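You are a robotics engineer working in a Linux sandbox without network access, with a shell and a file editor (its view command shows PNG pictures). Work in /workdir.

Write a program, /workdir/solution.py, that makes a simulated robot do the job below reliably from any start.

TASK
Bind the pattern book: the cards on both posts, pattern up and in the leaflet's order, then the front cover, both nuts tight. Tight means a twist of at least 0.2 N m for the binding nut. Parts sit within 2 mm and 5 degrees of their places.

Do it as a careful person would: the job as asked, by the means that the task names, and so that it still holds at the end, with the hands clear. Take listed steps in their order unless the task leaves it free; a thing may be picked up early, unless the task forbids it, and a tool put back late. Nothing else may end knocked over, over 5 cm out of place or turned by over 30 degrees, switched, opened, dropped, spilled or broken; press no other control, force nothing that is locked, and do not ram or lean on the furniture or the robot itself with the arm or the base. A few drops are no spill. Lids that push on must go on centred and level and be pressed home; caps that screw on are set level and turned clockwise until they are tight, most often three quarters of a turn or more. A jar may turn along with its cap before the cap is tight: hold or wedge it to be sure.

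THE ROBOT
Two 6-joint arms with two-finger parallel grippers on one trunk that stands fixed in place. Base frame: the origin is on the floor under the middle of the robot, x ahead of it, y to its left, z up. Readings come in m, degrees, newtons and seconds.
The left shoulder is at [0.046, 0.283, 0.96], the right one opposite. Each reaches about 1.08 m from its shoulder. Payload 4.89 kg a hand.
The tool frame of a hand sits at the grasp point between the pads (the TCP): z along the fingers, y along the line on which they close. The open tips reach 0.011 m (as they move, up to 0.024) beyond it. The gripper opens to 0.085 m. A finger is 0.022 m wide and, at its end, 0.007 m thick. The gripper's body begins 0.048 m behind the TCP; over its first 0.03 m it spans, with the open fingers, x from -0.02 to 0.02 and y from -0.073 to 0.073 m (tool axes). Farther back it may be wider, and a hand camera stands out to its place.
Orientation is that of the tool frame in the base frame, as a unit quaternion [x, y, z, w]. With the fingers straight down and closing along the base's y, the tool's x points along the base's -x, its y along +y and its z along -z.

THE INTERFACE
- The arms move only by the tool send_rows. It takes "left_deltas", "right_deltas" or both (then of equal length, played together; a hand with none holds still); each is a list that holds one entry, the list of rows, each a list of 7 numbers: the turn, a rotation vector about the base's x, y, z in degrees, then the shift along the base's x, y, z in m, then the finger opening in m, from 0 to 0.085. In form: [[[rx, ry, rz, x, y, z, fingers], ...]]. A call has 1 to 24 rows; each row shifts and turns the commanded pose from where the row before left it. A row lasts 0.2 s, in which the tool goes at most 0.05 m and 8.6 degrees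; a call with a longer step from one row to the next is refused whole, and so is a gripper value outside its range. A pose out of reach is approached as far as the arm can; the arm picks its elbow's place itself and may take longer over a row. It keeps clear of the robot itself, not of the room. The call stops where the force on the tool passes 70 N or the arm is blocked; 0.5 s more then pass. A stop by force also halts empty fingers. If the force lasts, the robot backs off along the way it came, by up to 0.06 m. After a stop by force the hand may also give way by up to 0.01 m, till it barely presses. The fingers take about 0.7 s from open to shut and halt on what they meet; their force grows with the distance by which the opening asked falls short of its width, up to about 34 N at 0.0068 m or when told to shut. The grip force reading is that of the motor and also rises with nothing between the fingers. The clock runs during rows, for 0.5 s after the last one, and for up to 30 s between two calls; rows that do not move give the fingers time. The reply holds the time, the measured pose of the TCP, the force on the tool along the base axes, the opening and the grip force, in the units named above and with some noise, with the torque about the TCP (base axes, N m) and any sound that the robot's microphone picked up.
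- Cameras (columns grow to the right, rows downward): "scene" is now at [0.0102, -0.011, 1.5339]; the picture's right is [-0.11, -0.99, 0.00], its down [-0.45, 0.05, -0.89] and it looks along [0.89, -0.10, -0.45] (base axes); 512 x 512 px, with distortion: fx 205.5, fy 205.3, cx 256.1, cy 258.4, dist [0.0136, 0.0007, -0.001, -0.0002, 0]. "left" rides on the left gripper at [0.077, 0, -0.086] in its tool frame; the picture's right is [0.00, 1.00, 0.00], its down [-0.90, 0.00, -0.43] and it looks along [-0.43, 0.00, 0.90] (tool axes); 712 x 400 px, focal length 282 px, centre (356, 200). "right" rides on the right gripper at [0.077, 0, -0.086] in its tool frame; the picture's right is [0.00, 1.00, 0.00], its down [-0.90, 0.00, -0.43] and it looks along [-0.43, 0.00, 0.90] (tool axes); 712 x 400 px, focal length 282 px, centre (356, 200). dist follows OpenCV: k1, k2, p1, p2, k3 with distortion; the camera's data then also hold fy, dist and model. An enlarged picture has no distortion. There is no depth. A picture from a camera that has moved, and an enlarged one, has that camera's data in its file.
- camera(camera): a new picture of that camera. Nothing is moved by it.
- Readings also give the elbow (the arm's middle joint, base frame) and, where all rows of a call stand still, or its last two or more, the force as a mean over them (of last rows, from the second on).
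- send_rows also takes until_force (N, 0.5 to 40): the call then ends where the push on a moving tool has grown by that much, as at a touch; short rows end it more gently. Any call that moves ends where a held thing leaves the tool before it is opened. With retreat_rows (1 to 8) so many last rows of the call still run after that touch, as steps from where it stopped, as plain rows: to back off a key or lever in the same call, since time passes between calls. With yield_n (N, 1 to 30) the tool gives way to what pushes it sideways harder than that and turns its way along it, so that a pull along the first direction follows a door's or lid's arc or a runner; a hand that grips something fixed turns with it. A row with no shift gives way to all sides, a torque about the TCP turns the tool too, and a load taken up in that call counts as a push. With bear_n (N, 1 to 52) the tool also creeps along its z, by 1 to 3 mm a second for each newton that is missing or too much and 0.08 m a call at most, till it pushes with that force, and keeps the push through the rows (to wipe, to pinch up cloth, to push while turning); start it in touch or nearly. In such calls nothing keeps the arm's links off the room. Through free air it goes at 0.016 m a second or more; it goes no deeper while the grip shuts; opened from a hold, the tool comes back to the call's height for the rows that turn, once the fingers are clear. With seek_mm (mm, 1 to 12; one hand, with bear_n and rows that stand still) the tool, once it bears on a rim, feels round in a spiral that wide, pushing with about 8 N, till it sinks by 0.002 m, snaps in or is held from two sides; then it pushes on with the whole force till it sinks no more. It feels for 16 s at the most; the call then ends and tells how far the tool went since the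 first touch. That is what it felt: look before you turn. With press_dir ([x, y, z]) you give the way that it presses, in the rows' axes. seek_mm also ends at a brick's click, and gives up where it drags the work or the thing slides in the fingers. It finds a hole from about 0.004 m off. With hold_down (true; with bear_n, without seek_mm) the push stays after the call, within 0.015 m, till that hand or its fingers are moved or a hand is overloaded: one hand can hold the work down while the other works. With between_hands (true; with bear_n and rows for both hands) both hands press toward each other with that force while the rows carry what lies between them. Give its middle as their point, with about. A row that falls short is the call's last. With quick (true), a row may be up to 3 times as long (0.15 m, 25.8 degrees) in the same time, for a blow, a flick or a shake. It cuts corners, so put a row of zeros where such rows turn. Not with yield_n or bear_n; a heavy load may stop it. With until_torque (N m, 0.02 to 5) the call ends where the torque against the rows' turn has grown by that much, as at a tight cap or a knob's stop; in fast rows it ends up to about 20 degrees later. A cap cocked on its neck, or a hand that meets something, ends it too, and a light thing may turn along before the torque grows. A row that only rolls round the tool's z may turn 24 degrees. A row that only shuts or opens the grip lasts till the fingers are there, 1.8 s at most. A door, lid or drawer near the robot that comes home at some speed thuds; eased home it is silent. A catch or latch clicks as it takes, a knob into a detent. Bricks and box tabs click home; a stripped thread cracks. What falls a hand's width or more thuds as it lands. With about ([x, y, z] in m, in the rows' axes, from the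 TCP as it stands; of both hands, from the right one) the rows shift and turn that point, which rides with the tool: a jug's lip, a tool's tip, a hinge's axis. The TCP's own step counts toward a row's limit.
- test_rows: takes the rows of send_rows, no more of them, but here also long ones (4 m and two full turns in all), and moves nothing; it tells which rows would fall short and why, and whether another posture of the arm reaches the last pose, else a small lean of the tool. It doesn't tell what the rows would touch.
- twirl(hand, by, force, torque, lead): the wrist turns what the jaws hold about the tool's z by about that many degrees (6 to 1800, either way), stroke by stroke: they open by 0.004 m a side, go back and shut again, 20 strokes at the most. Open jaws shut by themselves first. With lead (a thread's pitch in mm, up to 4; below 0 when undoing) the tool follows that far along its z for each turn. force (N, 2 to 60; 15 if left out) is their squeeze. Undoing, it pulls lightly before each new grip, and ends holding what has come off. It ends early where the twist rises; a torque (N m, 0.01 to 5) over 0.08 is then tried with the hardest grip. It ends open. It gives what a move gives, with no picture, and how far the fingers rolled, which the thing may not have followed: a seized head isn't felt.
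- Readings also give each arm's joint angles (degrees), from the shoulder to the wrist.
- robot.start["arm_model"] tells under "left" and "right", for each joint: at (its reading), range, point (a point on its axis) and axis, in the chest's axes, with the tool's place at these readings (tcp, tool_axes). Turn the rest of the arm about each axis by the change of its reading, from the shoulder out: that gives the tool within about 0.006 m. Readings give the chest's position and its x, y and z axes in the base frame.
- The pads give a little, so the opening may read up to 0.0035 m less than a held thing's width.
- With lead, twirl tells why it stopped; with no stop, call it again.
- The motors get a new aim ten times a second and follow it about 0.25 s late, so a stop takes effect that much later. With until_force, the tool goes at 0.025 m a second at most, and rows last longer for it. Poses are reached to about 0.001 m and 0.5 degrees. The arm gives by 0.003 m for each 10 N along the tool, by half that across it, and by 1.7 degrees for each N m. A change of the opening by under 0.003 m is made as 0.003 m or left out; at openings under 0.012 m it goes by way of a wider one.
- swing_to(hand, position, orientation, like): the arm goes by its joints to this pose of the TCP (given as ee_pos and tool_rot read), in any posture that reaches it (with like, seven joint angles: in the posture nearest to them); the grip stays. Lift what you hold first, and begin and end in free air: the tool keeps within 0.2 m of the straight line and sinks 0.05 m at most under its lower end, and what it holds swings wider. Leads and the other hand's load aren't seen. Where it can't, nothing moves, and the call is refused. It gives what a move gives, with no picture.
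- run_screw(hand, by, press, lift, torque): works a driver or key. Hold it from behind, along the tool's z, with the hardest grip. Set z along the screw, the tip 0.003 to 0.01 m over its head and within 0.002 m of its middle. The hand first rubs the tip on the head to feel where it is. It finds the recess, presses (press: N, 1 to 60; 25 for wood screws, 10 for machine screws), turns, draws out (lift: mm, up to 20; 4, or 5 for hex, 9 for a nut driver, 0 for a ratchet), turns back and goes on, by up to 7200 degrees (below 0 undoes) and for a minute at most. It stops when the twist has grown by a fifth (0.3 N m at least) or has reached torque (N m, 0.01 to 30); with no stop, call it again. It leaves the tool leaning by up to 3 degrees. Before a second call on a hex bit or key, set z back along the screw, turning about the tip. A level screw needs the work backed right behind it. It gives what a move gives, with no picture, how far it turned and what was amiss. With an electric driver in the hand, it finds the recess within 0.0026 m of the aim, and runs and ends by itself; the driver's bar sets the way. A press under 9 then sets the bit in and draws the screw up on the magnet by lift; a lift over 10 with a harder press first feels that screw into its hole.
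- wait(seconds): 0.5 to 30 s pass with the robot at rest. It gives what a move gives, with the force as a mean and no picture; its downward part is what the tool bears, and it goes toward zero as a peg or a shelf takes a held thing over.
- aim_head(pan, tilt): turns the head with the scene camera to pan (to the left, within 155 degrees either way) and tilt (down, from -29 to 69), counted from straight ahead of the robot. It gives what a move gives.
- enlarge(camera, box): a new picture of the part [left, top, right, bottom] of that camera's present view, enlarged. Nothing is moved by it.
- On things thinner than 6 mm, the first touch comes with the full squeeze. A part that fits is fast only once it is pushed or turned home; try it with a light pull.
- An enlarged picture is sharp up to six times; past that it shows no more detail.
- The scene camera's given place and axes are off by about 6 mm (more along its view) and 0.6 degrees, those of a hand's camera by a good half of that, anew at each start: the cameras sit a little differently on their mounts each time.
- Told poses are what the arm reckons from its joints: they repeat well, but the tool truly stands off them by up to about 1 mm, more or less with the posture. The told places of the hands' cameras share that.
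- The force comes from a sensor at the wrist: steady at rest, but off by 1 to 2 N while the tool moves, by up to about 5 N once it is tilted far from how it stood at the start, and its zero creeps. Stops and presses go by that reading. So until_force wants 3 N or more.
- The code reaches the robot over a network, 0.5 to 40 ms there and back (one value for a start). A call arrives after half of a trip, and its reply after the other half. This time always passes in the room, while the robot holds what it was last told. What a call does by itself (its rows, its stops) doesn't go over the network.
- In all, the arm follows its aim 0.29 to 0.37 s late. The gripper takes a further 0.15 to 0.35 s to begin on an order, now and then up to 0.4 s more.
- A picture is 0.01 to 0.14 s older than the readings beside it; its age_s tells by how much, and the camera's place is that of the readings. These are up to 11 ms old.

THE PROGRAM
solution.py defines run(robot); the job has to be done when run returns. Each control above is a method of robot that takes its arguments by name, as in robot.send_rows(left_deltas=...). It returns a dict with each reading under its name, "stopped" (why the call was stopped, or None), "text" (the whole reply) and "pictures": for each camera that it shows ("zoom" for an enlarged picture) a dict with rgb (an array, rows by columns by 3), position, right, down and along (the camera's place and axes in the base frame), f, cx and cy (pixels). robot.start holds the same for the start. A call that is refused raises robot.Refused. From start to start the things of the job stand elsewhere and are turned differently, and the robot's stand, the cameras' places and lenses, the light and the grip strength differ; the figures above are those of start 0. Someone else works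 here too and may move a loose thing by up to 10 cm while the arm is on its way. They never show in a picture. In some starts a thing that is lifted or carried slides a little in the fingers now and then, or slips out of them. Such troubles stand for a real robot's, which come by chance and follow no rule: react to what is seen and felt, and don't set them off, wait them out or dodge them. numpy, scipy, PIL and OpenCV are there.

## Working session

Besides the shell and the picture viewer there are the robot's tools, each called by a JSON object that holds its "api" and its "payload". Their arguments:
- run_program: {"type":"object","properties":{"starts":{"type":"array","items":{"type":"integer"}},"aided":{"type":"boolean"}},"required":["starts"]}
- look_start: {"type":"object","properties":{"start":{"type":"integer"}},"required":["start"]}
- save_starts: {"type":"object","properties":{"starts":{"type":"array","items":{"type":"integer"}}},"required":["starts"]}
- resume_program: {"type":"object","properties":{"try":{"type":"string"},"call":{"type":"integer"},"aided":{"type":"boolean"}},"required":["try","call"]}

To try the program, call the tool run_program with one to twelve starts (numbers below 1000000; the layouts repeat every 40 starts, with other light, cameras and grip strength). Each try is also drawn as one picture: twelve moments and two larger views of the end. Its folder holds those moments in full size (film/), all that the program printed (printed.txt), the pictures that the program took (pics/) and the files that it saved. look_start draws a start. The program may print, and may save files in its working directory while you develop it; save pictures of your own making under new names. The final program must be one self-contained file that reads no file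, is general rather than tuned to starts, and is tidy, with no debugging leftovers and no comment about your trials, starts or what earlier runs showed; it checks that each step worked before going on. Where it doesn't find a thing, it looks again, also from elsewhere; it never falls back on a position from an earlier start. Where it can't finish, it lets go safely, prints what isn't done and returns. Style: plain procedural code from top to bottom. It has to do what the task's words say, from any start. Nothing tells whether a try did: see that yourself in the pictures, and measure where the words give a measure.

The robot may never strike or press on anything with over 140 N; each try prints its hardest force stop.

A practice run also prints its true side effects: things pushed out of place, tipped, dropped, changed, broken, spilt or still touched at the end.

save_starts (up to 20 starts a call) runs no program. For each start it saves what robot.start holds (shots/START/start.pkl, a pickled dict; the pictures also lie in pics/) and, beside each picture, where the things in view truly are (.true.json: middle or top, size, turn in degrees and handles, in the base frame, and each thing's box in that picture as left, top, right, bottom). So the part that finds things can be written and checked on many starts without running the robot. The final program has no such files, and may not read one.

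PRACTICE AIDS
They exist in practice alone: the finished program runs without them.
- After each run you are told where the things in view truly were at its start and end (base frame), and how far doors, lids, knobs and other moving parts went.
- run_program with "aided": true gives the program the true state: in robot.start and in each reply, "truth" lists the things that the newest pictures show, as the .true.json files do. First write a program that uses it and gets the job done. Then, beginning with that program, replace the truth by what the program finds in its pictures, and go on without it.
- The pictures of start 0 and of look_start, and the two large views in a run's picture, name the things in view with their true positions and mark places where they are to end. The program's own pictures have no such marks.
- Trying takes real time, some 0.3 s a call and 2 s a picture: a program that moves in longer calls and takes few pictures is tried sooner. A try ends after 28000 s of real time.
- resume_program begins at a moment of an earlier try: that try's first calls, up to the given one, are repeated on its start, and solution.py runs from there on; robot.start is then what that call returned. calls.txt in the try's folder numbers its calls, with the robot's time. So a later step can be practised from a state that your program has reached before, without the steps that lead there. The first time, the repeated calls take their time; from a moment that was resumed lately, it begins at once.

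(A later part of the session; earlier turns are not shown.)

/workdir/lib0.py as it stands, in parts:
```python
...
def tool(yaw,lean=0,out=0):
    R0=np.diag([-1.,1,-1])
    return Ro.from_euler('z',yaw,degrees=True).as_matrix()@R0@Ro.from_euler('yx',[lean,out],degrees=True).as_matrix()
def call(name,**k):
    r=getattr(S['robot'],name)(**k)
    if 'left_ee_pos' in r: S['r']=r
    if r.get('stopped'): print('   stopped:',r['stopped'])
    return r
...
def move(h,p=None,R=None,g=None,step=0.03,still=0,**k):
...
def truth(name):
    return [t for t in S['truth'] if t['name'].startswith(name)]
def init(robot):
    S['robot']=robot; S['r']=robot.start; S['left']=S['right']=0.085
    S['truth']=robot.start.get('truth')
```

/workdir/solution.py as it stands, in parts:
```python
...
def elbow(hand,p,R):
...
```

```bash
cd /workdir; mkdir -p src; cat > src/a_head.py <<'EOF'
"""Binds the pattern book: the cards in the leaflet's order, the front cover, two tight nuts.

Lengths are in m and angles in degrees. A pose is a 4 x 4 matrix in the base frame.
A card's frame lies in the middle of its top face, x along it and y toward its holes.
A nut's frame lies in the middle of its top face.
"""
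import itertools

import cv2
import numpy as np
from scipy.optimize import least_squares, linear_sum_assignment
from scipy.spatial.transform import Rotation

# The parts of the kit.
CARD_LENGTH, CARD_WIDTH = 0.130, 0.056
CARD_THICKNESS, COVER_THICKNESS = 0.003, 0.004
HOLES = np.array([[-0.042, 0.016, 0.0], [0.042, 0.016, 0.0]])
HOLE_RADIUS = 0.0035
POST_HEIGHT, POST_RADIUS, POST_TIP_RADIUS = 0.040, 0.00275, 0.00125
RAIL_HEIGHT = 0.008
NUT_RADIUS, NUT_HEIGHT, PITCH = 0.0126, 0.015, 0.001
CARD_HUES = {"red": 355, "orange": 24, "yellow": 50, "green": 130, "blue": 220, "purple": 270}
CARDS = ["black", *CARD_HUES]
COVER = "cover"

SIDE = {"left": 1, "right": -1}
UP = np.array([0.0, 0.0, 1.0])


class Unfinished(Exception):
    """A step of the job can't be done."""


# ---------------------------------------------------------------- poses

def make_pose(position=(0, 0, 0), turn=(0, 0, 0)):
    pose = np.eye(4)
    pose[:3, :3] = Rotation.from_rotvec(turn, degrees=True).as_matrix()
    pose[:3, 3] = position
    return pose


def level_pose(position, yaw):
    return make_pose(position, (0, 0, yaw))


def shifted(pose, shift):
    return make_pose(shift) @ pose


def carried(pose, points):
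    return np.asarray(points) @ pose[:3, :3].T + pose[:3, 3]


def yaw_of(pose):
    return np.degrees(np.arctan2(pose[1, 0], pose[0, 0]))


def tilt_of(pose):
    return np.degrees(np.arccos(np.clip(pose[2, 2], -1, 1)))


def turn_between(start, end):
    return Rotation.from_matrix(end[:3, :3] @ start[:3, :3].T).as_rotvec(degrees=True)


def distance(a, b):
    return np.linalg.norm(a[:3, 3] - b[:3, 3])


def wrapped(angle):
    return (angle + 180) % 360 - 180


def thickness_of(name):
    return COVER_THICKNESS if name == COVER else CARD_THICKNESS


def tip_reach(gap):
    """How far the finger tips stand out beyond the TCP; they swing on an arc."""
    return np.sqrt(0.0572 ** 2 - (gap / 2 - 0.006) ** 2) - 0.0329


EOF
cat > src/b_views.py <<'EOF'
# ---------------------------------------------------------------- pictures

def make_view(picture):
    """A picture without distortion, its camera's pose and a mask of the usable pixels."""
    rgb = np.ascontiguousarray(picture["rgb"], dtype=np.uint8)
    lens = np.array([[picture["f"], 0, picture["cx"]],
                     [0, picture.get("fy", picture["f"]), picture["cy"]], [0, 0, 1.0]])
    lens[:2, 2] -= 0.5
    if picture.get("dist") is not None:
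        rgb = cv2.undistort(rgb, lens, np.asarray(picture["dist"], float))
    axes = np.column_stack([picture["right"], picture["down"], picture["along"]])
    told = make_pose(picture["position"], Rotation.from_matrix(axes).as_rotvec(degrees=True))
    return {"rgb": rgb, "lens": lens, "told": told, "pose": told,
            "free": np.ones(rgb.shape[:2], np.uint8)}


def project(view, points):
    local = (np.asarray(points) - view["pose"][:3, 3]) @ view["pose"][:3, :3]
    flat = local[..., :2] / np.maximum(local[..., 2:], 1e-4)
    return flat * np.diag(view["lens"])[:2] + view["lens"][:2, 2]


def rays_of(view, pixels):
    flat = (np.asarray(pixels, float) - view["lens"][:2, 2]) / np.diag(view["lens"])[:2]
    rays = np.concatenate([flat, np.ones_like(flat[..., :1])], axis=-1) @ view["pose"][:3, :3].T
    return rays / np.linalg.norm(rays, axis=-1, keepdims=True)


def hide_box(view, frame, xs, ys, zs):
    """Marks the pixels that a box, given in a frame, covers."""
    corners = project(view, carried(frame, list(itertools.product(xs, ys, zs))))
    hull = cv2.convexHull(np.clip(corners, -2e4, 2e4).astype(np.int32))
    cv2.fillConvexPoly(view["free"], hull, 0)


def hide_gripper(view, tool, gap, margin):
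    tip, half = tip_reach(gap) + margin, gap / 2 - margin
    wide = 0.011 + margin
    hide_box(view, tool, (-0.02, 0.02 + margin), (-0.07, 0.07), (-0.06, -0.048 + margin))
    for side in (1, -1):
        hide_box(view, tool, (-wide, wide), (side * half, side * (half + 0.010 + 2 * margin)),
                 (tip - 0.04, tip))
        hide_box(view, tool, (-0.02, 0.015 + margin), (side * half, side * (half + 0.04)),
                 (-0.06, tip - 0.032))
        hide_box(view, tool, (-0.02, 0.02 + margin), (side * (half - 0.008), side * (half + 0.012)),
                 (-0.06, tip - 0.042))


def sample(image, pixels):
    """Interpolated values of an image at a two-dimensional array of pixels; 0 outside it."""
    return cv2.remap(image, np.clip(pixels, -9, 9e3).astype(np.float32), None, cv2.INTER_LINEAR)


def plan_view(view, frame, half_x, half_y, step):
    """The x-y plane of a frame as seen from above: colours, usable pixels and the points."""
    x, y = np.meshgrid(np.arange(-half_x, half_x, step), np.arange(half_y, -half_y, -step))
    points = carried(frame, np.dstack([x, y, np.zeros_like(x)]))
    pixels = project(view, points)
    return sample(view["rgb"], pixels), sample(view["free"] * 255, pixels) == 255, points


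def closest_approach(origins_a, rays_a, origins_b, rays_b):
    """For pairs of rays: by how much they miss each other, and the point between them."""
    across = np.cross(rays_a, rays_b)
    sine = np.linalg.norm(across, axis=1)
    between = origins_b - origins_a
    along_a = np.sum(np.cross(between, rays_b) * across, axis=1) / sine ** 2
    miss = np.sum(between * across, axis=1) / sine
    return miss, origins_a + rays_a * along_a[:, None] + across * (miss / sine / 2)[:, None]


def fit_camera_mount(views, spot):
    """How a hand camera truly sits, from marks seen in several views of the cards at a spot.

    Returns the correction to its told pose and the height of the cards, or None."""
    sift, marks = cv2.SIFT_create(contrastThreshold=0.02), []
    for view in views:
        rgb, free, points = plan_view(view, make_pose(spot), 0.13, 0.24, 0.0006)
        free = cv2.erode(free.astype(np.uint8), np.ones((15, 15), np.uint8))
        keys, looks = sift.detectAndCompute(cv2.cvtColor(rgb, cv2.COLOR_RGB2GRAY), free)
        if len(keys) > 10:
            places = sample(points.astype(np.float32), np.array([[key.pt for key in keys]]))[0]
            local = rays_of(view, project(view, places)) @ view["pose"][:3, :3]
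            marks.append((view["told"], places, local, looks))
    pairs = []
    for a, b in itertools.combinations(marks, 2):
        for best, second in cv2.BFMatcher().knnMatch(a[3], b[3], k=2):
            i, j = best.queryIdx, best.trainIdx
            if best.distance < 0.7 * second.distance and np.linalg.norm(a[1][i] - b[1][j]) < 0.05:
                pairs.append((a[0], a[2][i], b[0], b[2][j]))
    if len(pairs) < 80:
        return None
    told_a, local_a, told_b, local_b = map(np.array, zip(*pairs))

    def meet(change):
        mount = make_pose(change[:3] / 1000, change[3:])
        a, b = told_a @ mount, told_b @ mount
        return closest_approach(a[:, :3, 3], np.einsum("nij,nj->ni", a[:, :3, :3], local_a),
                                b[:, :3, 3], np.einsum("nij,nj->ni", b[:, :3, :3], local_b))

    change = np.zeros(6)
    for scale in (3.0, 1.0, 0.4):
        change = least_squares(lambda c: np.r_[meet(c)[0] * 1000, c[:3] * 0.05, c[3:] * 0.5],
                               change, loss="cauchy", f_scale=scale).x
    miss, points = meet(change)
    good = np.abs(miss) < 0.0008
    if good.sum() < 60:
        return None
    heights = points[good, 2]
    crowd = (np.abs(heights[:, None] - heights) < 0.002).sum(axis=1)
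    height = np.median(heights[np.abs(heights - heights[np.argmax(crowd)]) < 0.003])
    return make_pose(change[:3] / 1000, change[3:]), height


EOF
cat > dev.py <<'EOF'
import glob,json,numpy as np,cv2,re,time
np.set_printoptions(precision=4,suppress=True,linewidth=170)
import os
for f in sorted(glob.glob('/workdir/src/[a-d]_*.py')): exec(compile(open(f).read(),f,'exec'))
NOM=np.eye(4); NOM[:3,:3]=np.array([[0,1,0],[-0.9028,0,-0.43],[-0.43,0,0.9028]]).T; NOM[:3,3]=[0.077,0,-0.086]
def load(f,gap=None,mount=None):
    f=f[:-4] if f.endswith('.png') else f
    c=json.load(open(f+'.json')); c['rgb']=cv2.imread(f+'.png')[:,:,::-1].copy()
    v=make_view(c); v['name']=f
    if mount is not None: v['pose']=v['told']@mount
    if gap is not None: hide_gripper(v,v['told']@np.linalg.inv(NOM),gap,0.001 if mount is not None else 0.005)
    return v
def truth_of(s):
    T={}
    for c in ['scene','left','right']:
        for t in json.load(open(f'/workdir/shots/{s%40}/pics/000_{c}.true.json'))['things']: T[t['name'].split()[0]+(str(t['centre'][1]) if 'nut' in t['name'] else '')]=t
    return T
def save(ims,cols=2,f='/workdir/pics/m.png',scale=1):
    H=max(i.shape[0] for i in ims); W=max(i.shape[1] for i in ims); T=[]
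    for i in ims:
        t=np.zeros((H,W,3),np.uint8); t[:i.shape[0],:i.shape[1]]=i; T.append(t)
    while len(T)%cols: T.append(np.zeros_like(T[0]))
    m=np.vstack([np.hstack(T[i:i+cols]) for i in range(0,len(T),cols)])
    if scale!=1: m=cv2.resize(m,None,fx=scale,fy=scale,interpolation=cv2.INTER_AREA)
    cv2.imwrite(f,m[:,:,::-1])
EOF
cat > t1.py <<'EOF'
from dev import *
import pickle
print('dist in hand cams:',sum('dist' in pickle.load(open(f'shots/{s}/start.pkl','rb'))['pictures'][h] for s in range(40) for h in SIDE), [pickle.load(open(f'shots/{s}/start.pkl','rb'))['pictures'][h]['f'] for s in range(12) for h in ('left','scene')])
for s in (0,16,21,3):
    c=np.array(truth_of(s)['black']['centre'])+[0.05,0.165,0]
    for h in SIDE:
        fs=sorted(glob.glob(f'runs/008_start{s}/pics/*_{h}.png'))[1:]
        V=[load(f,0.085) for f in fs]
        for sub in ((0,1,2,3,4),(0,2,3),(0,1,4),(0,2,4)):
            t=time.time(); m,z=fit_camera_mount([V[i] for i in sub],c+[0,SIDE[h]*0.18,0.0])
            print(s,h,sub,(m[:3,3]*1000).round(1),Rotation.from_matrix(m[:3,:3]).as_rotvec(degrees=True).round(2),round(z,4),round(time.time()-t,1))
EOF
python3 t1.py
```

```text
dist in hand cams: 0 [282.3, 205.5, 282.3, 189.9, 282.3, 203.8, 282.3, 222.4, 282.3, 252.6, 282.3, 195.7, 282.3, 240.5, 282.3, 249.1, 282.3, 187.8, 282.3, 237.9, 282.3, 188.6, 282.3, 226.7]
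0 left (0, 1, 2, 3, 4) [1.6 1.5 4.8] [ 0.13 -0.24  0.65] 0.7615 1.1
0 left (0, 2, 3) [-1.8  3.3  1.9] [ 0.2   1.01 -1.41] 0.7646 0.5
0 left (0, 1, 4) [  0.4 -45.8 246.4] [  0.31 -10.39   0.06] 0.7595 0.6
0 left (0, 2, 4) [-0.5  1.8  5.6] [ 0.24  0.49 -0.42] 0.7622 0.5
0 right (0, 1, 2, 3, 4) [-2.2 -2.7 15.4] [-0.31 -0.22  0.02] 0.7622 0.9
0 right (0, 2, 3) [ -0.2 -43.4 242.8] [12.24 12.26  0.04] 0.7669 0.5
0 right (0, 1, 4) [  3.6 -42.8 238.5] [10.11 -9.09  0.34] 0.77 0.6
0 right (0, 2, 4) [  2.8 -48.3 247.7] [12.16  0.42  0.27] 0.7651 0.5
16 left (0, 1, 2, 3, 4) [ -0.2 -14.9  71.3] [ 0.04  0.48 -0.83] 0.7606 1.1
16 left (0, 2, 3) [ -0.8 -47.  247.9] [11.88 12.62  0.06] 0.7559 0.5
16 left (0, 1, 4) [  0.2 -45.2 247.5] [ 10.51 -16.51  28.13] 0.7497 0.7
16 left (0, 2, 4) [ -0.4 -47.2 248.1] [0.09 0.27 0.14] 0.7575 0.5
16 right (0, 1, 2, 3, 4) [  0.5 -39.2 234.8] [  8.87 -13.1   34.39] 0.7661 0.9
16 right (0, 2, 3) [  4.7 -31.5 192.6] [-0.17 -7.41 13.75] 0.7697 0.6
16 right (0, 1, 4) [ -0.  -42.5 241.5] [10.36 -5.88  0.13] 0.7641 0.6
16 right (0, 2, 4) [  1.1 -32.7 193.8] [-0.24 -0.01  0.23] 0.7683 0.5
21 left (0, 1, 2, 3, 4) [ 0.2 -2.1 -5.3] [ 0.01 -0.36  1.  ] 0.7611 1.1
21 left (0, 2, 3) [-2.7 -2.2 -2.7] [ 0.05  0.49 -0.28] 0.762 0.5
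21 left (0, 1, 4) [  0.5 -44.  242.6] [ 11.   -16.79  26.84] 0.7675 0.7
21 left (0, 2, 4) [-1.5 -3.4  2.1] [0.13 0.08 0.39] 0.7605 0.6
21 right (0, 1, 2, 3, 4) [2.3 1.4 6.3] [ 0.15 -0.04 -0.54] 0.7633 0.9
21 right (0, 2, 3) [ -0.1 -46.4 247.3] [10.52 11.03 -0.21] 0.7558 0.6
21 right (0, 1, 4) [  3.9 -48.3 248. ] [10.43 -8.87 -0.03] 0.7614 0.6
21 right (0, 2, 4) [  2.5 -52.8 252.6] [11.05 -0.12 -0.06] 0.7514 0.5
3 left (0, 1, 2, 3, 4) [  2.  -42.1 233.5] [ 7.08 -8.98  6.7 ] 0.7607 1.3
3 left (0, 2, 3) [ -0.6 -37.3 189.5] [ 0.29  1.77 -3.88] 0.7577 0.7
3 left (0, 1, 4) [  3.  -37.6 233.4] [  7.3  -31.62  60.38] 0.7561 0.8
3 left (0, 2, 4) [  0.1 -45.3 243.9] [12.12 -0.03  0.35] 0.7608 0.7
3 right (0, 1, 2, 3, 4) [-2.  -0.4 -0.1] [ 0.18 -0.04  0.42] 0.7635 0.9
3 right (0, 2, 3) [-1.  -2.4 16.3] [ 0.23 -0.43  1.23] 0.7654 0.6
3 right (0, 1, 4) [-3.  -1.  -0.7] [ 0.07  0.22 -0.02] 0.7621 0.5
3 right (0, 2, 4) [-3.  -2.6  6.5] [ 0.23  0.52 -0.43] 0.7606 0.5
```

```bash
cd /workdir; python3 - <<'EOF'
s=open('src/b_views.py').read()
a=s.index('def closest_approach'); 
s=s[:a]+'''def fit_camera_mount(views, spot):
    """How a hand camera truly sits, from marks seen in several views of the cards at a spot.

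    Returns the correction to its told pose and the height of the cards, or None."""
    sift, marks = cv2.SIFT_create(contrastThreshold=0.02), []
    for view in views:
        rgb, free, points = plan_view(view, make_pose(spot), 0.10, 0.20, 0.0006)
        free = cv2.erode(free.astype(np.uint8), np.ones((15, 15), np.uint8))
        keys, looks = sift.detectAndCompute(cv2.cvtColor(rgb, cv2.COLOR_RGB2GRAY), free)
        if len(keys) > 10:
            places = sample(points.astype(np.float32), np.array([[key.pt for key in keys]]))[0]
            local = rays_of(view, project(view, places)) @ view["pose"][:3, :3]
            marks.append((view["told"], places, local, looks))
    pairs = []
    for a, b in itertools.combinations(marks, 2):
        for best, second in cv2.BFMatcher().knnMatch(a[3], b[3], k=2):
            i, j = best.queryIdx, best.trainIdx
            if best.distance < 0.7 * second.distance and np.linalg.norm(a[1][i] - b[1][j]) < 0.06:
                pairs.append((a[0], a[2][i], b[0], b[2][j]))
    if len(pairs) < 80:
        return None
    told_a, local_a, told_b, local_b = map(np.array, zip(*pairs))

    def on_plane(cameras, local, height):
        rays = np.einsum("nij,nj->ni", cameras[:, :3, :3], local)
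        ranges = (height - cameras[:, 2, 3]) / rays[:, 2]
        return cameras[:, :2, 3] + rays[:, :2] * ranges[:, None], ranges

    def misses(change):
        """How far apart the two sightings of each mark lie, in mm at a range of 0.25 m."""
        mount, height = make_pose(change[:3] / 1000, change[3:6]), spot[2] + change[6] / 1000
        a, range_a = on_plane(told_a @ mount, local_a, height)
        b, range_b = on_plane(told_b @ mount, local_b, height)
        return (a - b) * 500 / (range_a + range_b)[:, None]

    change, prior = np.zeros(7), np.array([0.05, 0.05, 0.05, 0.5, 0.5, 0.5, 0])
    for scale in (8.0, 2.0, 0.5):
        change = least_squares(lambda c: np.r_[misses(c).ravel(), c * prior], change,
                               loss="cauchy", f_scale=scale).x
    good = np.linalg.norm(misses(change), axis=1) < 1.2
    note("mount", change.round(2), good.sum(), len(good), np.median(np.linalg.norm(misses(change), axis=1)).round(2))
    if good.sum() < max(60, 0.3 * len(good)):
        return None
    return make_pose(change[:3] / 1000, change[3:6]), spot[2] + change[6] / 1000


'''
open('src/b_views.py','w').write(s)
EOF
sed -i 's/^import os$/import os\ndef note(*a): print("     ",*a)/' dev.py
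cat > exp.py <<'EOF'
def run(robot):
    init(robot)
    c=np.array(truth('black')[0]['centre'])+[0.05,0.165,0]
    move('left',[0.5,0.45,1.0],step=0.045); move('right',[0.5,-0.45,1.0],step=0.045)
    call('aim_head',pan=0,tilt=40)
    p=robot.start['pictures']['scene']; w=p['f']*0.85
    call('enlarge',camera='scene',box=[p['cx']-w,p['cy']-w,p['cx']+w,p['cy']+w])
    for h,s in (('left',1),('right',-1)):
        for yaw,lean,out,dist,dy in ((-90,0,0,0.17,0.17),(0,0,0,0.28,0.27),(0,0,s*25,0.22,0.12),(0,-15,0,0.2,0.2),(90,-25,0,0.24,0.22))[::-1]:
            R=tool(-s*yaw,lean,out); aim=c+[0,s*dy,0]
            look=R@np.array([-0.26,0,0.966])
            p=aim-dist*look-R@np.array([0.077,0,-0.086])
            while elbow(h,p,R)<0.012: p[0]-=0.005
            r=move(h,p,R,step=0.045)
            call('camera',camera=h)
        move(h,pose(h)[0]+[-0.05,0,0.1],tool(0),step=0.045)
        move(h,[0.5,s*0.45,1.0],tool(0),step=0.045)
EOF
cat lib0.py elb.txt exp.py > solution.py
```

```text
(no output)
```

{"api": "run_program", "payload": {"starts": [0,16,21,19,12,35], "aided": true}}

```text
start 0: the program ran to its end; ended at 45 s after 28 calls; force stops 0; side effects: none; picture: runs/011_start0/film.png
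truly, at the start (base frame, m): black pattern card middle [0.831, -0.185, 0.762], turned -90.0 degrees; purple pattern card middle [0.931, 0.305, 0.762], turned -90.0 degrees; blue pattern card middle [0.931, -0.345, 0.762], turned -90.0 degrees; green pattern card middle [0.831, 0.145, 0.762], turned -90.0 degrees; yellow pattern card middle [0.931, -0.185, 0.762], turned -90.0 degrees; orange pattern card middle [0.831, 0.305, 0.762], turned -90.0 degrees; red pattern card middle [0.931, 0.145, 0.762], turned -90.0 degrees; front cover middle [0.831, -0.345, 0.763], turned -90.0 degrees; binding nut middle [0.806, 0.02, 0.76], turned -90.0 degrees; binding nut middle [0.806, -0.06, 0.76], turned -90.0 degrees
truly, at the end (base frame, m): black pattern card middle [0.831, -0.185, 0.762], turned -90.0 degrees; purple pattern card middle [0.931, 0.305, 0.762], turned -90.0 degrees; blue pattern card middle [0.931, -0.345, 0.762], turned -90.0 degrees; green pattern card middle [0.831, 0.145, 0.762], turned -90.0 degrees; yellow pattern card middle [0.931, -0.185, 0.762], turned -90.0 degrees; orange pattern card middle [0.831, 0.305, 0.762], turned -90.0 degrees; red pattern card middle [0.931, 0.145, 0.762], turned -90.0 degrees; front cover middle [0.831, -0.345, 0.763], turned -90.0 degrees; binding nut middle [0.806, 0.02, 0.76], turned -90.0 degrees; binding nut middle [0.806, -0.06, 0.76], turned -90.0 degrees

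start 16: the program ran to its end; ended at 43 s after 28 calls; force stops 0; side effects: none; picture: runs/011_start16/film.png
truly, at the start (base frame, m): black pattern card middle [0.731, -0.035, 0.762], turned -90.0 degrees; purple pattern card middle [0.831, 0.455, 0.762], turned -90.0 degrees; blue pattern card middle [0.831, -0.195, 0.762], turned -90.0 degrees; green pattern card middle [0.731, 0.295, 0.762], turned -90.0 degrees; yellow pattern card middle [0.831, -0.035, 0.762], turned -90.0 degrees; orange pattern card middle [0.731, 0.455, 0.762], turned -90.0 degrees; red pattern card middle [0.831, 0.295, 0.762], turned -90.0 degrees; front cover middle [0.731, -0.195, 0.763], turned -90.0 degrees; binding nut middle [0.706, 0.17, 0.76], turned -90.0 degrees; binding nut middle [0.695, 0.076, 0.76], turned 175.0 degrees; back cover middle [0.801, 0.13, 0.783], turned -90.0 degrees; kit board middle [0.781, 0.13, 0.752], turned -90.0 degrees
truly, at the end (base frame, m): black pattern card middle [0.731, -0.035, 0.762], turned -90.0 degrees; purple pattern card middle [0.831, 0.455, 0.762], turned -90.0 degrees; blue pattern card middle [0.831, -0.195, 0.762], turned -90.0 degrees; green pattern card middle [0.731, 0.295, 0.762], turned -90.0 degrees; yellow pattern card middle [0.831, -0.035, 0.762], turned -90.0 degrees; orange pattern card middle [0.731, 0.455, 0.762], turned -90.0 degrees; red pattern card middle [0.831, 0.295, 0.762], turned -90.0 degrees; front cover middle [0.731, -0.195, 0.763], turned -90.0 degrees; binding nut middle [0.706, 0.17, 0.76], turned -90.0 degrees; binding nut middle [0.695, 0.076, 0.76], turned 175.0 degrees

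start 21: the program ran to its end; ended at 43 s after 28 calls; force stops 0; side effects: none; picture: runs/011_start21/film.png
truly, at the start (base frame, m): black pattern card middle [0.831, -0.185, 0.762], turned -90.0 degrees; purple pattern card middle [0.931, 0.305, 0.762], turned -90.0 degrees; blue pattern card middle [0.931, -0.345, 0.762], turned -90.0 degrees; green pattern card middle [0.831, 0.145, 0.762], turned -90.0 degrees; yellow pattern card middle [0.931, -0.185, 0.762], turned -90.0 degrees; orange pattern card middle [0.831, 0.305, 0.762], turned -90.0 degrees; red pattern card middle [0.931, 0.145, 0.762], turned -90.0 degrees; front cover middle [0.831, -0.345, 0.763], turned -90.0 degrees; binding nut middle [0.806, 0.02, 0.76], turned -90.0 degrees; binding nut middle [0.806, -0.06, 0.76], turned -90.0 degrees; back cover middle [0.901, -0.02, 0.783], turned -90.0 degrees; kit board middle [0.881, -0.02, 0.752], turned -90.0 degrees
truly, at the end (base frame, m): black pattern card middle [0.831, -0.185, 0.762], turned -90.0 degrees; purple pattern card middle [0.931, 0.305, 0.762], turned -90.0 degrees; blue pattern card middle [0.931, -0.345, 0.762], turned -90.0 degrees; green pattern card middle [0.831, 0.145, 0.762], turned -90.0 degrees; yellow pattern card middle [0.931, -0.185, 0.762], turned -90.0 degrees; orange pattern card middle [0.831, 0.305, 0.762], turned -90.0 degrees; red pattern card middle [0.931, 0.145, 0.762], turned -90.0 degrees; front cover middle [0.831, -0.345, 0.763], turned -90.0 degrees; binding nut middle [0.806, 0.02, 0.76], turned -90.0 degrees; binding nut middle [0.806, -0.06, 0.76], turned -90.0 degrees

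start 19: the program ran to its end; ended at 43 s after 28 calls; force stops 0; side effects: none; picture: runs/011_start19/film.png
truly, at the start (base frame, m): black pattern card middle [0.831, 0.015, 0.762], turned -90.0 degrees; purple pattern card middle [0.931, 0.505, 0.762], turned -90.0 degrees; blue pattern card middle [0.931, -0.145, 0.762], turned -90.0 degrees; green pattern card middle [0.831, 0.345, 0.762], turned -90.0 degrees; yellow pattern card middle [0.931, 0.015, 0.762], turned -90.0 degrees; orange pattern card middle [0.831, 0.505, 0.762], turned -90.0 degrees; red pattern card middle [0.931, 0.345, 0.762], turned -90.0 degrees; front cover middle [0.831, -0.145, 0.763], turned -90.0 degrees; binding nut middle [0.788, 0.225, 0.76], turned 19.0 degrees; binding nut middle [0.791, 0.129, 0.76], turned -54.0 degrees
truly, at the end (base frame, m): black pattern card middle [0.831, 0.015, 0.762], turned -90.0 degrees; purple pattern card middle [0.931, 0.505, 0.762], turned -90.0 degrees; blue pattern card middle [0.931, -0.145, 0.762], turned -90.0 degrees; green pattern card middle [0.831, 0.345, 0.762], turned -90.0 degrees; yellow pattern card middle [0.931, 0.015, 0.762], turned -90.0 degrees; orange pattern card middle [0.831, 0.505, 0.762], turned -90.0 degrees; red pattern card middle [0.931, 0.345, 0.762], turned -90.0 degrees; front cover middle [0.831, -0.145, 0.763], turned -90.0 degrees; binding nut middle [0.788, 0.225, 0.76], turned 19.0 degrees; binding nut middle [0.791, 0.129, 0.76], turned -54.0 degrees

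start 12: the program ran to its end; ended at 42 s after 28 calls; force stops 0; side effects: none; picture: runs/011_start12/film.png
truly, at the start (base frame, m): black pattern card middle [0.731, -0.035, 0.762], turned -90.0 degrees; purple pattern card middle [0.831, 0.455, 0.762], turned -90.0 degrees; blue pattern card middle [0.831, -0.195, 0.762], turned -90.0 degrees; green pattern card middle [0.731, 0.295, 0.762], turned -90.0 degrees; yellow pattern card middle [0.831, -0.035, 0.762], turned -90.0 degrees; orange pattern card middle [0.731, 0.455, 0.762], turned -90.0 degrees; red pattern card middle [0.831, 0.295, 0.762], turned -90.0 degrees; front cover middle [0.731, -0.195, 0.763], turned -90.0 degrees; binding nut middle [0.699, 0.161, 0.76], turned -36.0 degrees; binding nut middle [0.706, 0.09, 0.76], turned -90.0 degrees; back cover middle [0.801, 0.13, 0.783], turned -90.0 degrees; kit board middle [0.781, 0.13, 0.752], turned -90.0 degrees
truly, at the end (base frame, m): black pattern card middle [0.731, -0.035, 0.762], turned -90.0 degrees; purple pattern card middle [0.831, 0.455, 0.762], turned -90.0 degrees; blue pattern card middle [0.831, -0.195, 0.762], turned -90.0 degrees; green pattern card middle [0.731, 0.295, 0.762], turned -90.0 degrees; yellow pattern card middle [0.831, -0.035, 0.762], turned -90.0 degrees; orange pattern card middle [0.731, 0.455, 0.762], turned -90.0 degrees; red pattern card middle [0.831, 0.295, 0.762], turned -90.0 degrees; front cover middle [0.731, -0.195, 0.763], turned -90.0 degrees; binding nut middle [0.699, 0.161, 0.76], turned -36.0 degrees; binding nut middle [0.706, 0.09, 0.76], turned -90.0 degrees

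start 35: the program ran to its end; ended at 43 s after 28 calls; force stops 0; side effects: none; picture: runs/011_start35/film.png
truly, at the start (base frame, m): black pattern card middle [0.731, -0.085, 0.762], turned -90.0 degrees; purple pattern card middle [0.831, 0.405, 0.762], turned -90.0 degrees; blue pattern card middle [0.831, -0.245, 0.762], turned -90.0 degrees; green pattern card middle [0.731, 0.245, 0.762], turned -90.0 degrees; yellow pattern card middle [0.831, -0.085, 0.762], turned -90.0 degrees; orange pattern card middle [0.731, 0.405, 0.762], turned -90.0 degrees; red pattern card middle [0.831, 0.245, 0.762], turned -90.0 degrees; front cover middle [0.731, -0.245, 0.763], turned -90.0 degrees; binding nut middle [0.706, 0.12, 0.76], turned -90.0 degrees; binding nut middle [0.694, 0.043, 0.76], turned 85.0 degrees; back cover middle [0.801, 0.08, 0.783], turned -90.0 degrees; kit board middle [0.781, 0.08, 0.752], turned -90.0 degrees
truly, at the end (base frame, m): black pattern card middle [0.731, -0.085, 0.762], turned -90.0 degrees; purple pattern card middle [0.831, 0.405, 0.762], turned -90.0 degrees; blue pattern card middle [0.831, -0.245, 0.762], turned -90.0 degrees; green pattern card middle [0.731, 0.245, 0.762], turned -90.0 degrees; yellow pattern card middle [0.831, -0.085, 0.762], turned -90.0 degrees; orange pattern card middle [0.731, 0.405, 0.762], turned -90.0 degrees; red pattern card middle [0.831, 0.245, 0.762], turned -90.0 degrees; front cover middle [0.731, -0.245, 0.763], turned -90.0 degrees; binding nut middle [0.706, 0.12, 0.76], turned -90.0 degrees; binding nut middle [0.694, 0.043, 0.76], turned 85.0 degrees
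```

```bash
cd /workdir && ls && ls src runs && cat src/a_head.py && cat src/b_views.py
```

```text
dev.py
elb.txt
exp.py
exp_aided.py
kin.py
lib0.py
meas.py
mont.py
pics
runs
shots
solution.py
src
start0
t1.py
runs:
002_start1
004_start1
005_start1
006_start1
007_start1
008_start0
008_start16
008_start21
008_start3
009_start0
009_start11
009_start19
009_start24
009_start3
009_start5
010_start19
011_start0
011_start12
011_start16
011_start19
011_start21
011_start35

src:
a_head.py
b_views.py
"""Binds the pattern book: the cards in the leaflet's order, the front cover, two tight nuts.

Lengths are in m and angles in degrees. A pose is a 4 x 4 matrix in the base frame.
A card's frame lies in the middle of its top face, x along it and y toward its holes.
A nut's frame lies in the middle of its top face.
"""
import itertools

import cv2
import numpy as np
from scipy.optimize import least_squares, linear_sum_assignment
from scipy.spatial.transform import Rotation

# The parts of the kit.
CARD_LENGTH, CARD_WIDTH = 0.130, 0.056
CARD_THICKNESS, COVER_THICKNESS = 0.003, 0.004
HOLES = np.array([[-0.042, 0.016, 0.0], [0.042, 0.016, 0.0]])
HOLE_RADIUS = 0.0035
POST_HEIGHT, POST_RADIUS, POST_TIP_RADIUS = 0.040, 0.00275, 0.00125
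RAIL_HEIGHT = 0.008
NUT_RADIUS, NUT_HEIGHT, PITCH = 0.0126, 0.015, 0.001
CARD_HUES = {"red": 355, "orange": 24, "yellow": 50, "green": 130, "blue": 220, "purple": 270}
CARDS = ["black", *CARD_HUES]
COVER = "cover"

SIDE = {"left": 1, "right": -1}
UP = np.array([0.0, 0.0, 1.0])


class Unfinished(Exception):
    """A step of the job can't be done."""


# ---------------------------------------------------------------- poses

def make_pose(position=(0, 0, 0), turn=(0, 0, 0)):
    pose = np.eye(4)
    pose[:3, :3] = Rotation.from_rotvec(turn, degrees=True).as_matrix()
    pose[:3, 3] = position
    return pose


def level_pose(position, yaw):
    return make_pose(position, (0, 0, yaw))


def shifted(pose, shift):
    return make_pose(shift) @ pose


def carried(pose, points):
    return np.asarray(points) @ pose[:3, :3].T + pose[:3, 3]


def yaw_of(pose):
    return np.degrees(np.arctan2(pose[1, 0], pose[0, 0]))


def tilt_of(pose):
    return np.degrees(np.arccos(np.clip(pose[2, 2], -1, 1)))


def turn_between(start, end):
    return Rotation.from_matrix(end[:3, :3] @ start[:3, :3].T).as_rotvec(degrees=True)


def distance(a, b):
    return np.linalg.norm(a[:3, 3] - b[:3, 3])


def wrapped(angle):
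    return (angle + 180) % 360 - 180


def thickness_of(name):
    return COVER_THICKNESS if name == COVER else CARD_THICKNESS


def tip_reach(gap):
    """How far the finger tips stand out beyond the TCP; they swing on an arc."""
    return np.sqrt(0.0572 ** 2 - (gap / 2 - 0.006) ** 2) - 0.0329


# ---------------------------------------------------------------- pictures

def make_view(picture):
    """A picture without distortion, its camera's pose and a mask of the usable pixels."""
    rgb = np.ascontiguousarray(picture["rgb"], dtype=np.uint8)
    lens = np.array([[picture["f"], 0, picture["cx"]],
                     [0, picture.get("fy", picture["f"]), picture["cy"]], [0, 0, 1.0]])
    lens[:2, 2] -= 0.5
    if picture.get("dist") is not None:
        rgb = cv2.undistort(rgb, lens, np.asarray(picture["dist"], float))
    axes = np.column_stack([picture["right"], picture["down"], picture["along"]])
    told = make_pose(picture["position"], Rotation.from_matrix(axes).as_rotvec(degrees=True))
    return {"rgb": rgb, "lens": lens, "told": told, "pose": told,
            "free": np.ones(rgb.shape[:2], np.uint8)}


def project(view, points):
    local = (np.asarray(points) - view["pose"][:3, 3]) @ view["pose"][:3, :3]
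    flat = local[..., :2] / np.maximum(local[..., 2:], 1e-4)
    return flat * np.diag(view["lens"])[:2] + view["lens"][:2, 2]


def rays_of(view, pixels):
    flat = (np.asarray(pixels, float) - view["lens"][:2, 2]) / np.diag(view["lens"])[:2]
    rays = np.concatenate([flat, np.ones_like(flat[..., :1])], axis=-1) @ view["pose"][:3, :3].T
    return rays / np.linalg.norm(rays, axis=-1, keepdims=True)


def hide_box(view, frame, xs, ys, zs):
    """Marks the pixels that a box, given in a frame, covers."""
    corners = project(view, carried(frame, list(itertools.product(xs, ys, zs))))
    hull = cv2.convexHull(np.clip(corners, -2e4, 2e4).astype(np.int32))
    cv2.fillConvexPoly(view["free"], hull, 0)


def hide_gripper(view, tool, gap, margin):
    tip, half = tip_reach(gap) + margin, gap / 2 - margin
    wide = 0.011 + margin
    hide_box(view, tool, (-0.02, 0.02 + margin), (-0.07, 0.07), (-0.06, -0.048 + margin))
    for side in (1, -1):
        hide_box(view, tool, (-wide, wide), (side * half, side * (half + 0.010 + 2 * margin)),
                 (tip - 0.04, tip))
        hide_box(view, tool, (-0.02, 0.015 + margin), (side * half, side * (half + 0.04)),
                 (-0.06, tip - 0.032))
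        hide_box(view, tool, (-0.02, 0.02 + margin), (side * (half - 0.008), side * (half + 0.012)),
                 (-0.06, tip - 0.042))


def sample(image, pixels):
    """Interpolated values of an image at a two-dimensional array of pixels; 0 outside it."""
    return cv2.remap(image, np.clip(pixels, -9, 9e3).astype(np.float32), None, cv2.INTER_LINEAR)


def plan_view(view, frame, half_x, half_y, step):
    """The x-y plane of a frame as seen from above: colours, usable pixels and the points."""
    x, y = np.meshgrid(np.arange(-half_x, half_x, step), np.arange(half_y, -half_y, -step))
    points = carried(frame, np.dstack([x, y, np.zeros_like(x)]))
    pixels = project(view, points)
    return sample(view["rgb"], pixels), sample(view["free"] * 255, pixels) == 255, points


def fit_camera_mount(views, spot):
    """How a hand camera truly sits, from marks seen in several views of the cards at a spot.

    Returns the correction to its told pose and the height of the cards, or None."""
    sift, marks = cv2.SIFT_create(contrastThreshold=0.02), []
    for view in views:
        rgb, free, points = plan_view(view, make_pose(spot), 0.10, 0.20, 0.0006)
        free = cv2.erode(free.astype(np.uint8), np.ones((15, 15), np.uint8))
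        keys, looks = sift.detectAndCompute(cv2.cvtColor(rgb, cv2.COLOR_RGB2GRAY), free)
        if len(keys) > 10:
            places = sample(points.astype(np.float32), np.array([[key.pt for key in keys]]))[0]
            local = rays_of(view, project(view, places)) @ view["pose"][:3, :3]
            marks.append((view["told"], places, local, looks))
    pairs = []
    for a, b in itertools.combinations(marks, 2):
        for best, second in cv2.BFMatcher().knnMatch(a[3], b[3], k=2):
            i, j = best.queryIdx, best.trainIdx
            if best.distance < 0.7 * second.distance and np.linalg.norm(a[1][i] - b[1][j]) < 0.06:
                pairs.append((a[0], a[2][i], b[0], b[2][j]))
    if len(pairs) < 80:
        return None
    told_a, local_a, told_b, local_b = map(np.array, zip(*pairs))

    def on_plane(cameras, local, height):
        rays = np.einsum("nij,nj->ni", cameras[:, :3, :3], local)
        ranges = (height - cameras[:, 2, 3]) / rays[:, 2]
        return cameras[:, :2, 3] + rays[:, :2] * ranges[:, None], ranges

    def misses(change):
        """How far apart the two sightings of each mark lie, in mm at a range of 0.25 m."""
        mount, height = make_pose(change[:3] / 1000, change[3:6]), spot[2] + change[6] / 1000
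        a, range_a = on_plane(told_a @ mount, local_a, height)
        b, range_b = on_plane(told_b @ mount, local_b, height)
        return (a - b) * 500 / (range_a + range_b)[:, None]

    change, prior = np.zeros(7), np.array([0.05, 0.05, 0.05, 0.5, 0.5, 0.5, 0])
    for scale in (8.0, 2.0, 0.5):
        change = least_squares(lambda c: np.r_[misses(c).ravel(), c * prior], change,
                               loss="cauchy", f_scale=scale).x
    good = np.linalg.norm(misses(change), axis=1) < 1.2
    note("mount", change.round(2), good.sum(), len(good), np.median(np.linalg.norm(misses(change), axis=1)).round(2))
    if good.sum() < max(60, 0.3 * len(good)):
        return None
    return make_pose(change[:3] / 1000, change[3:6]), spot[2] + change[6] / 1000
```

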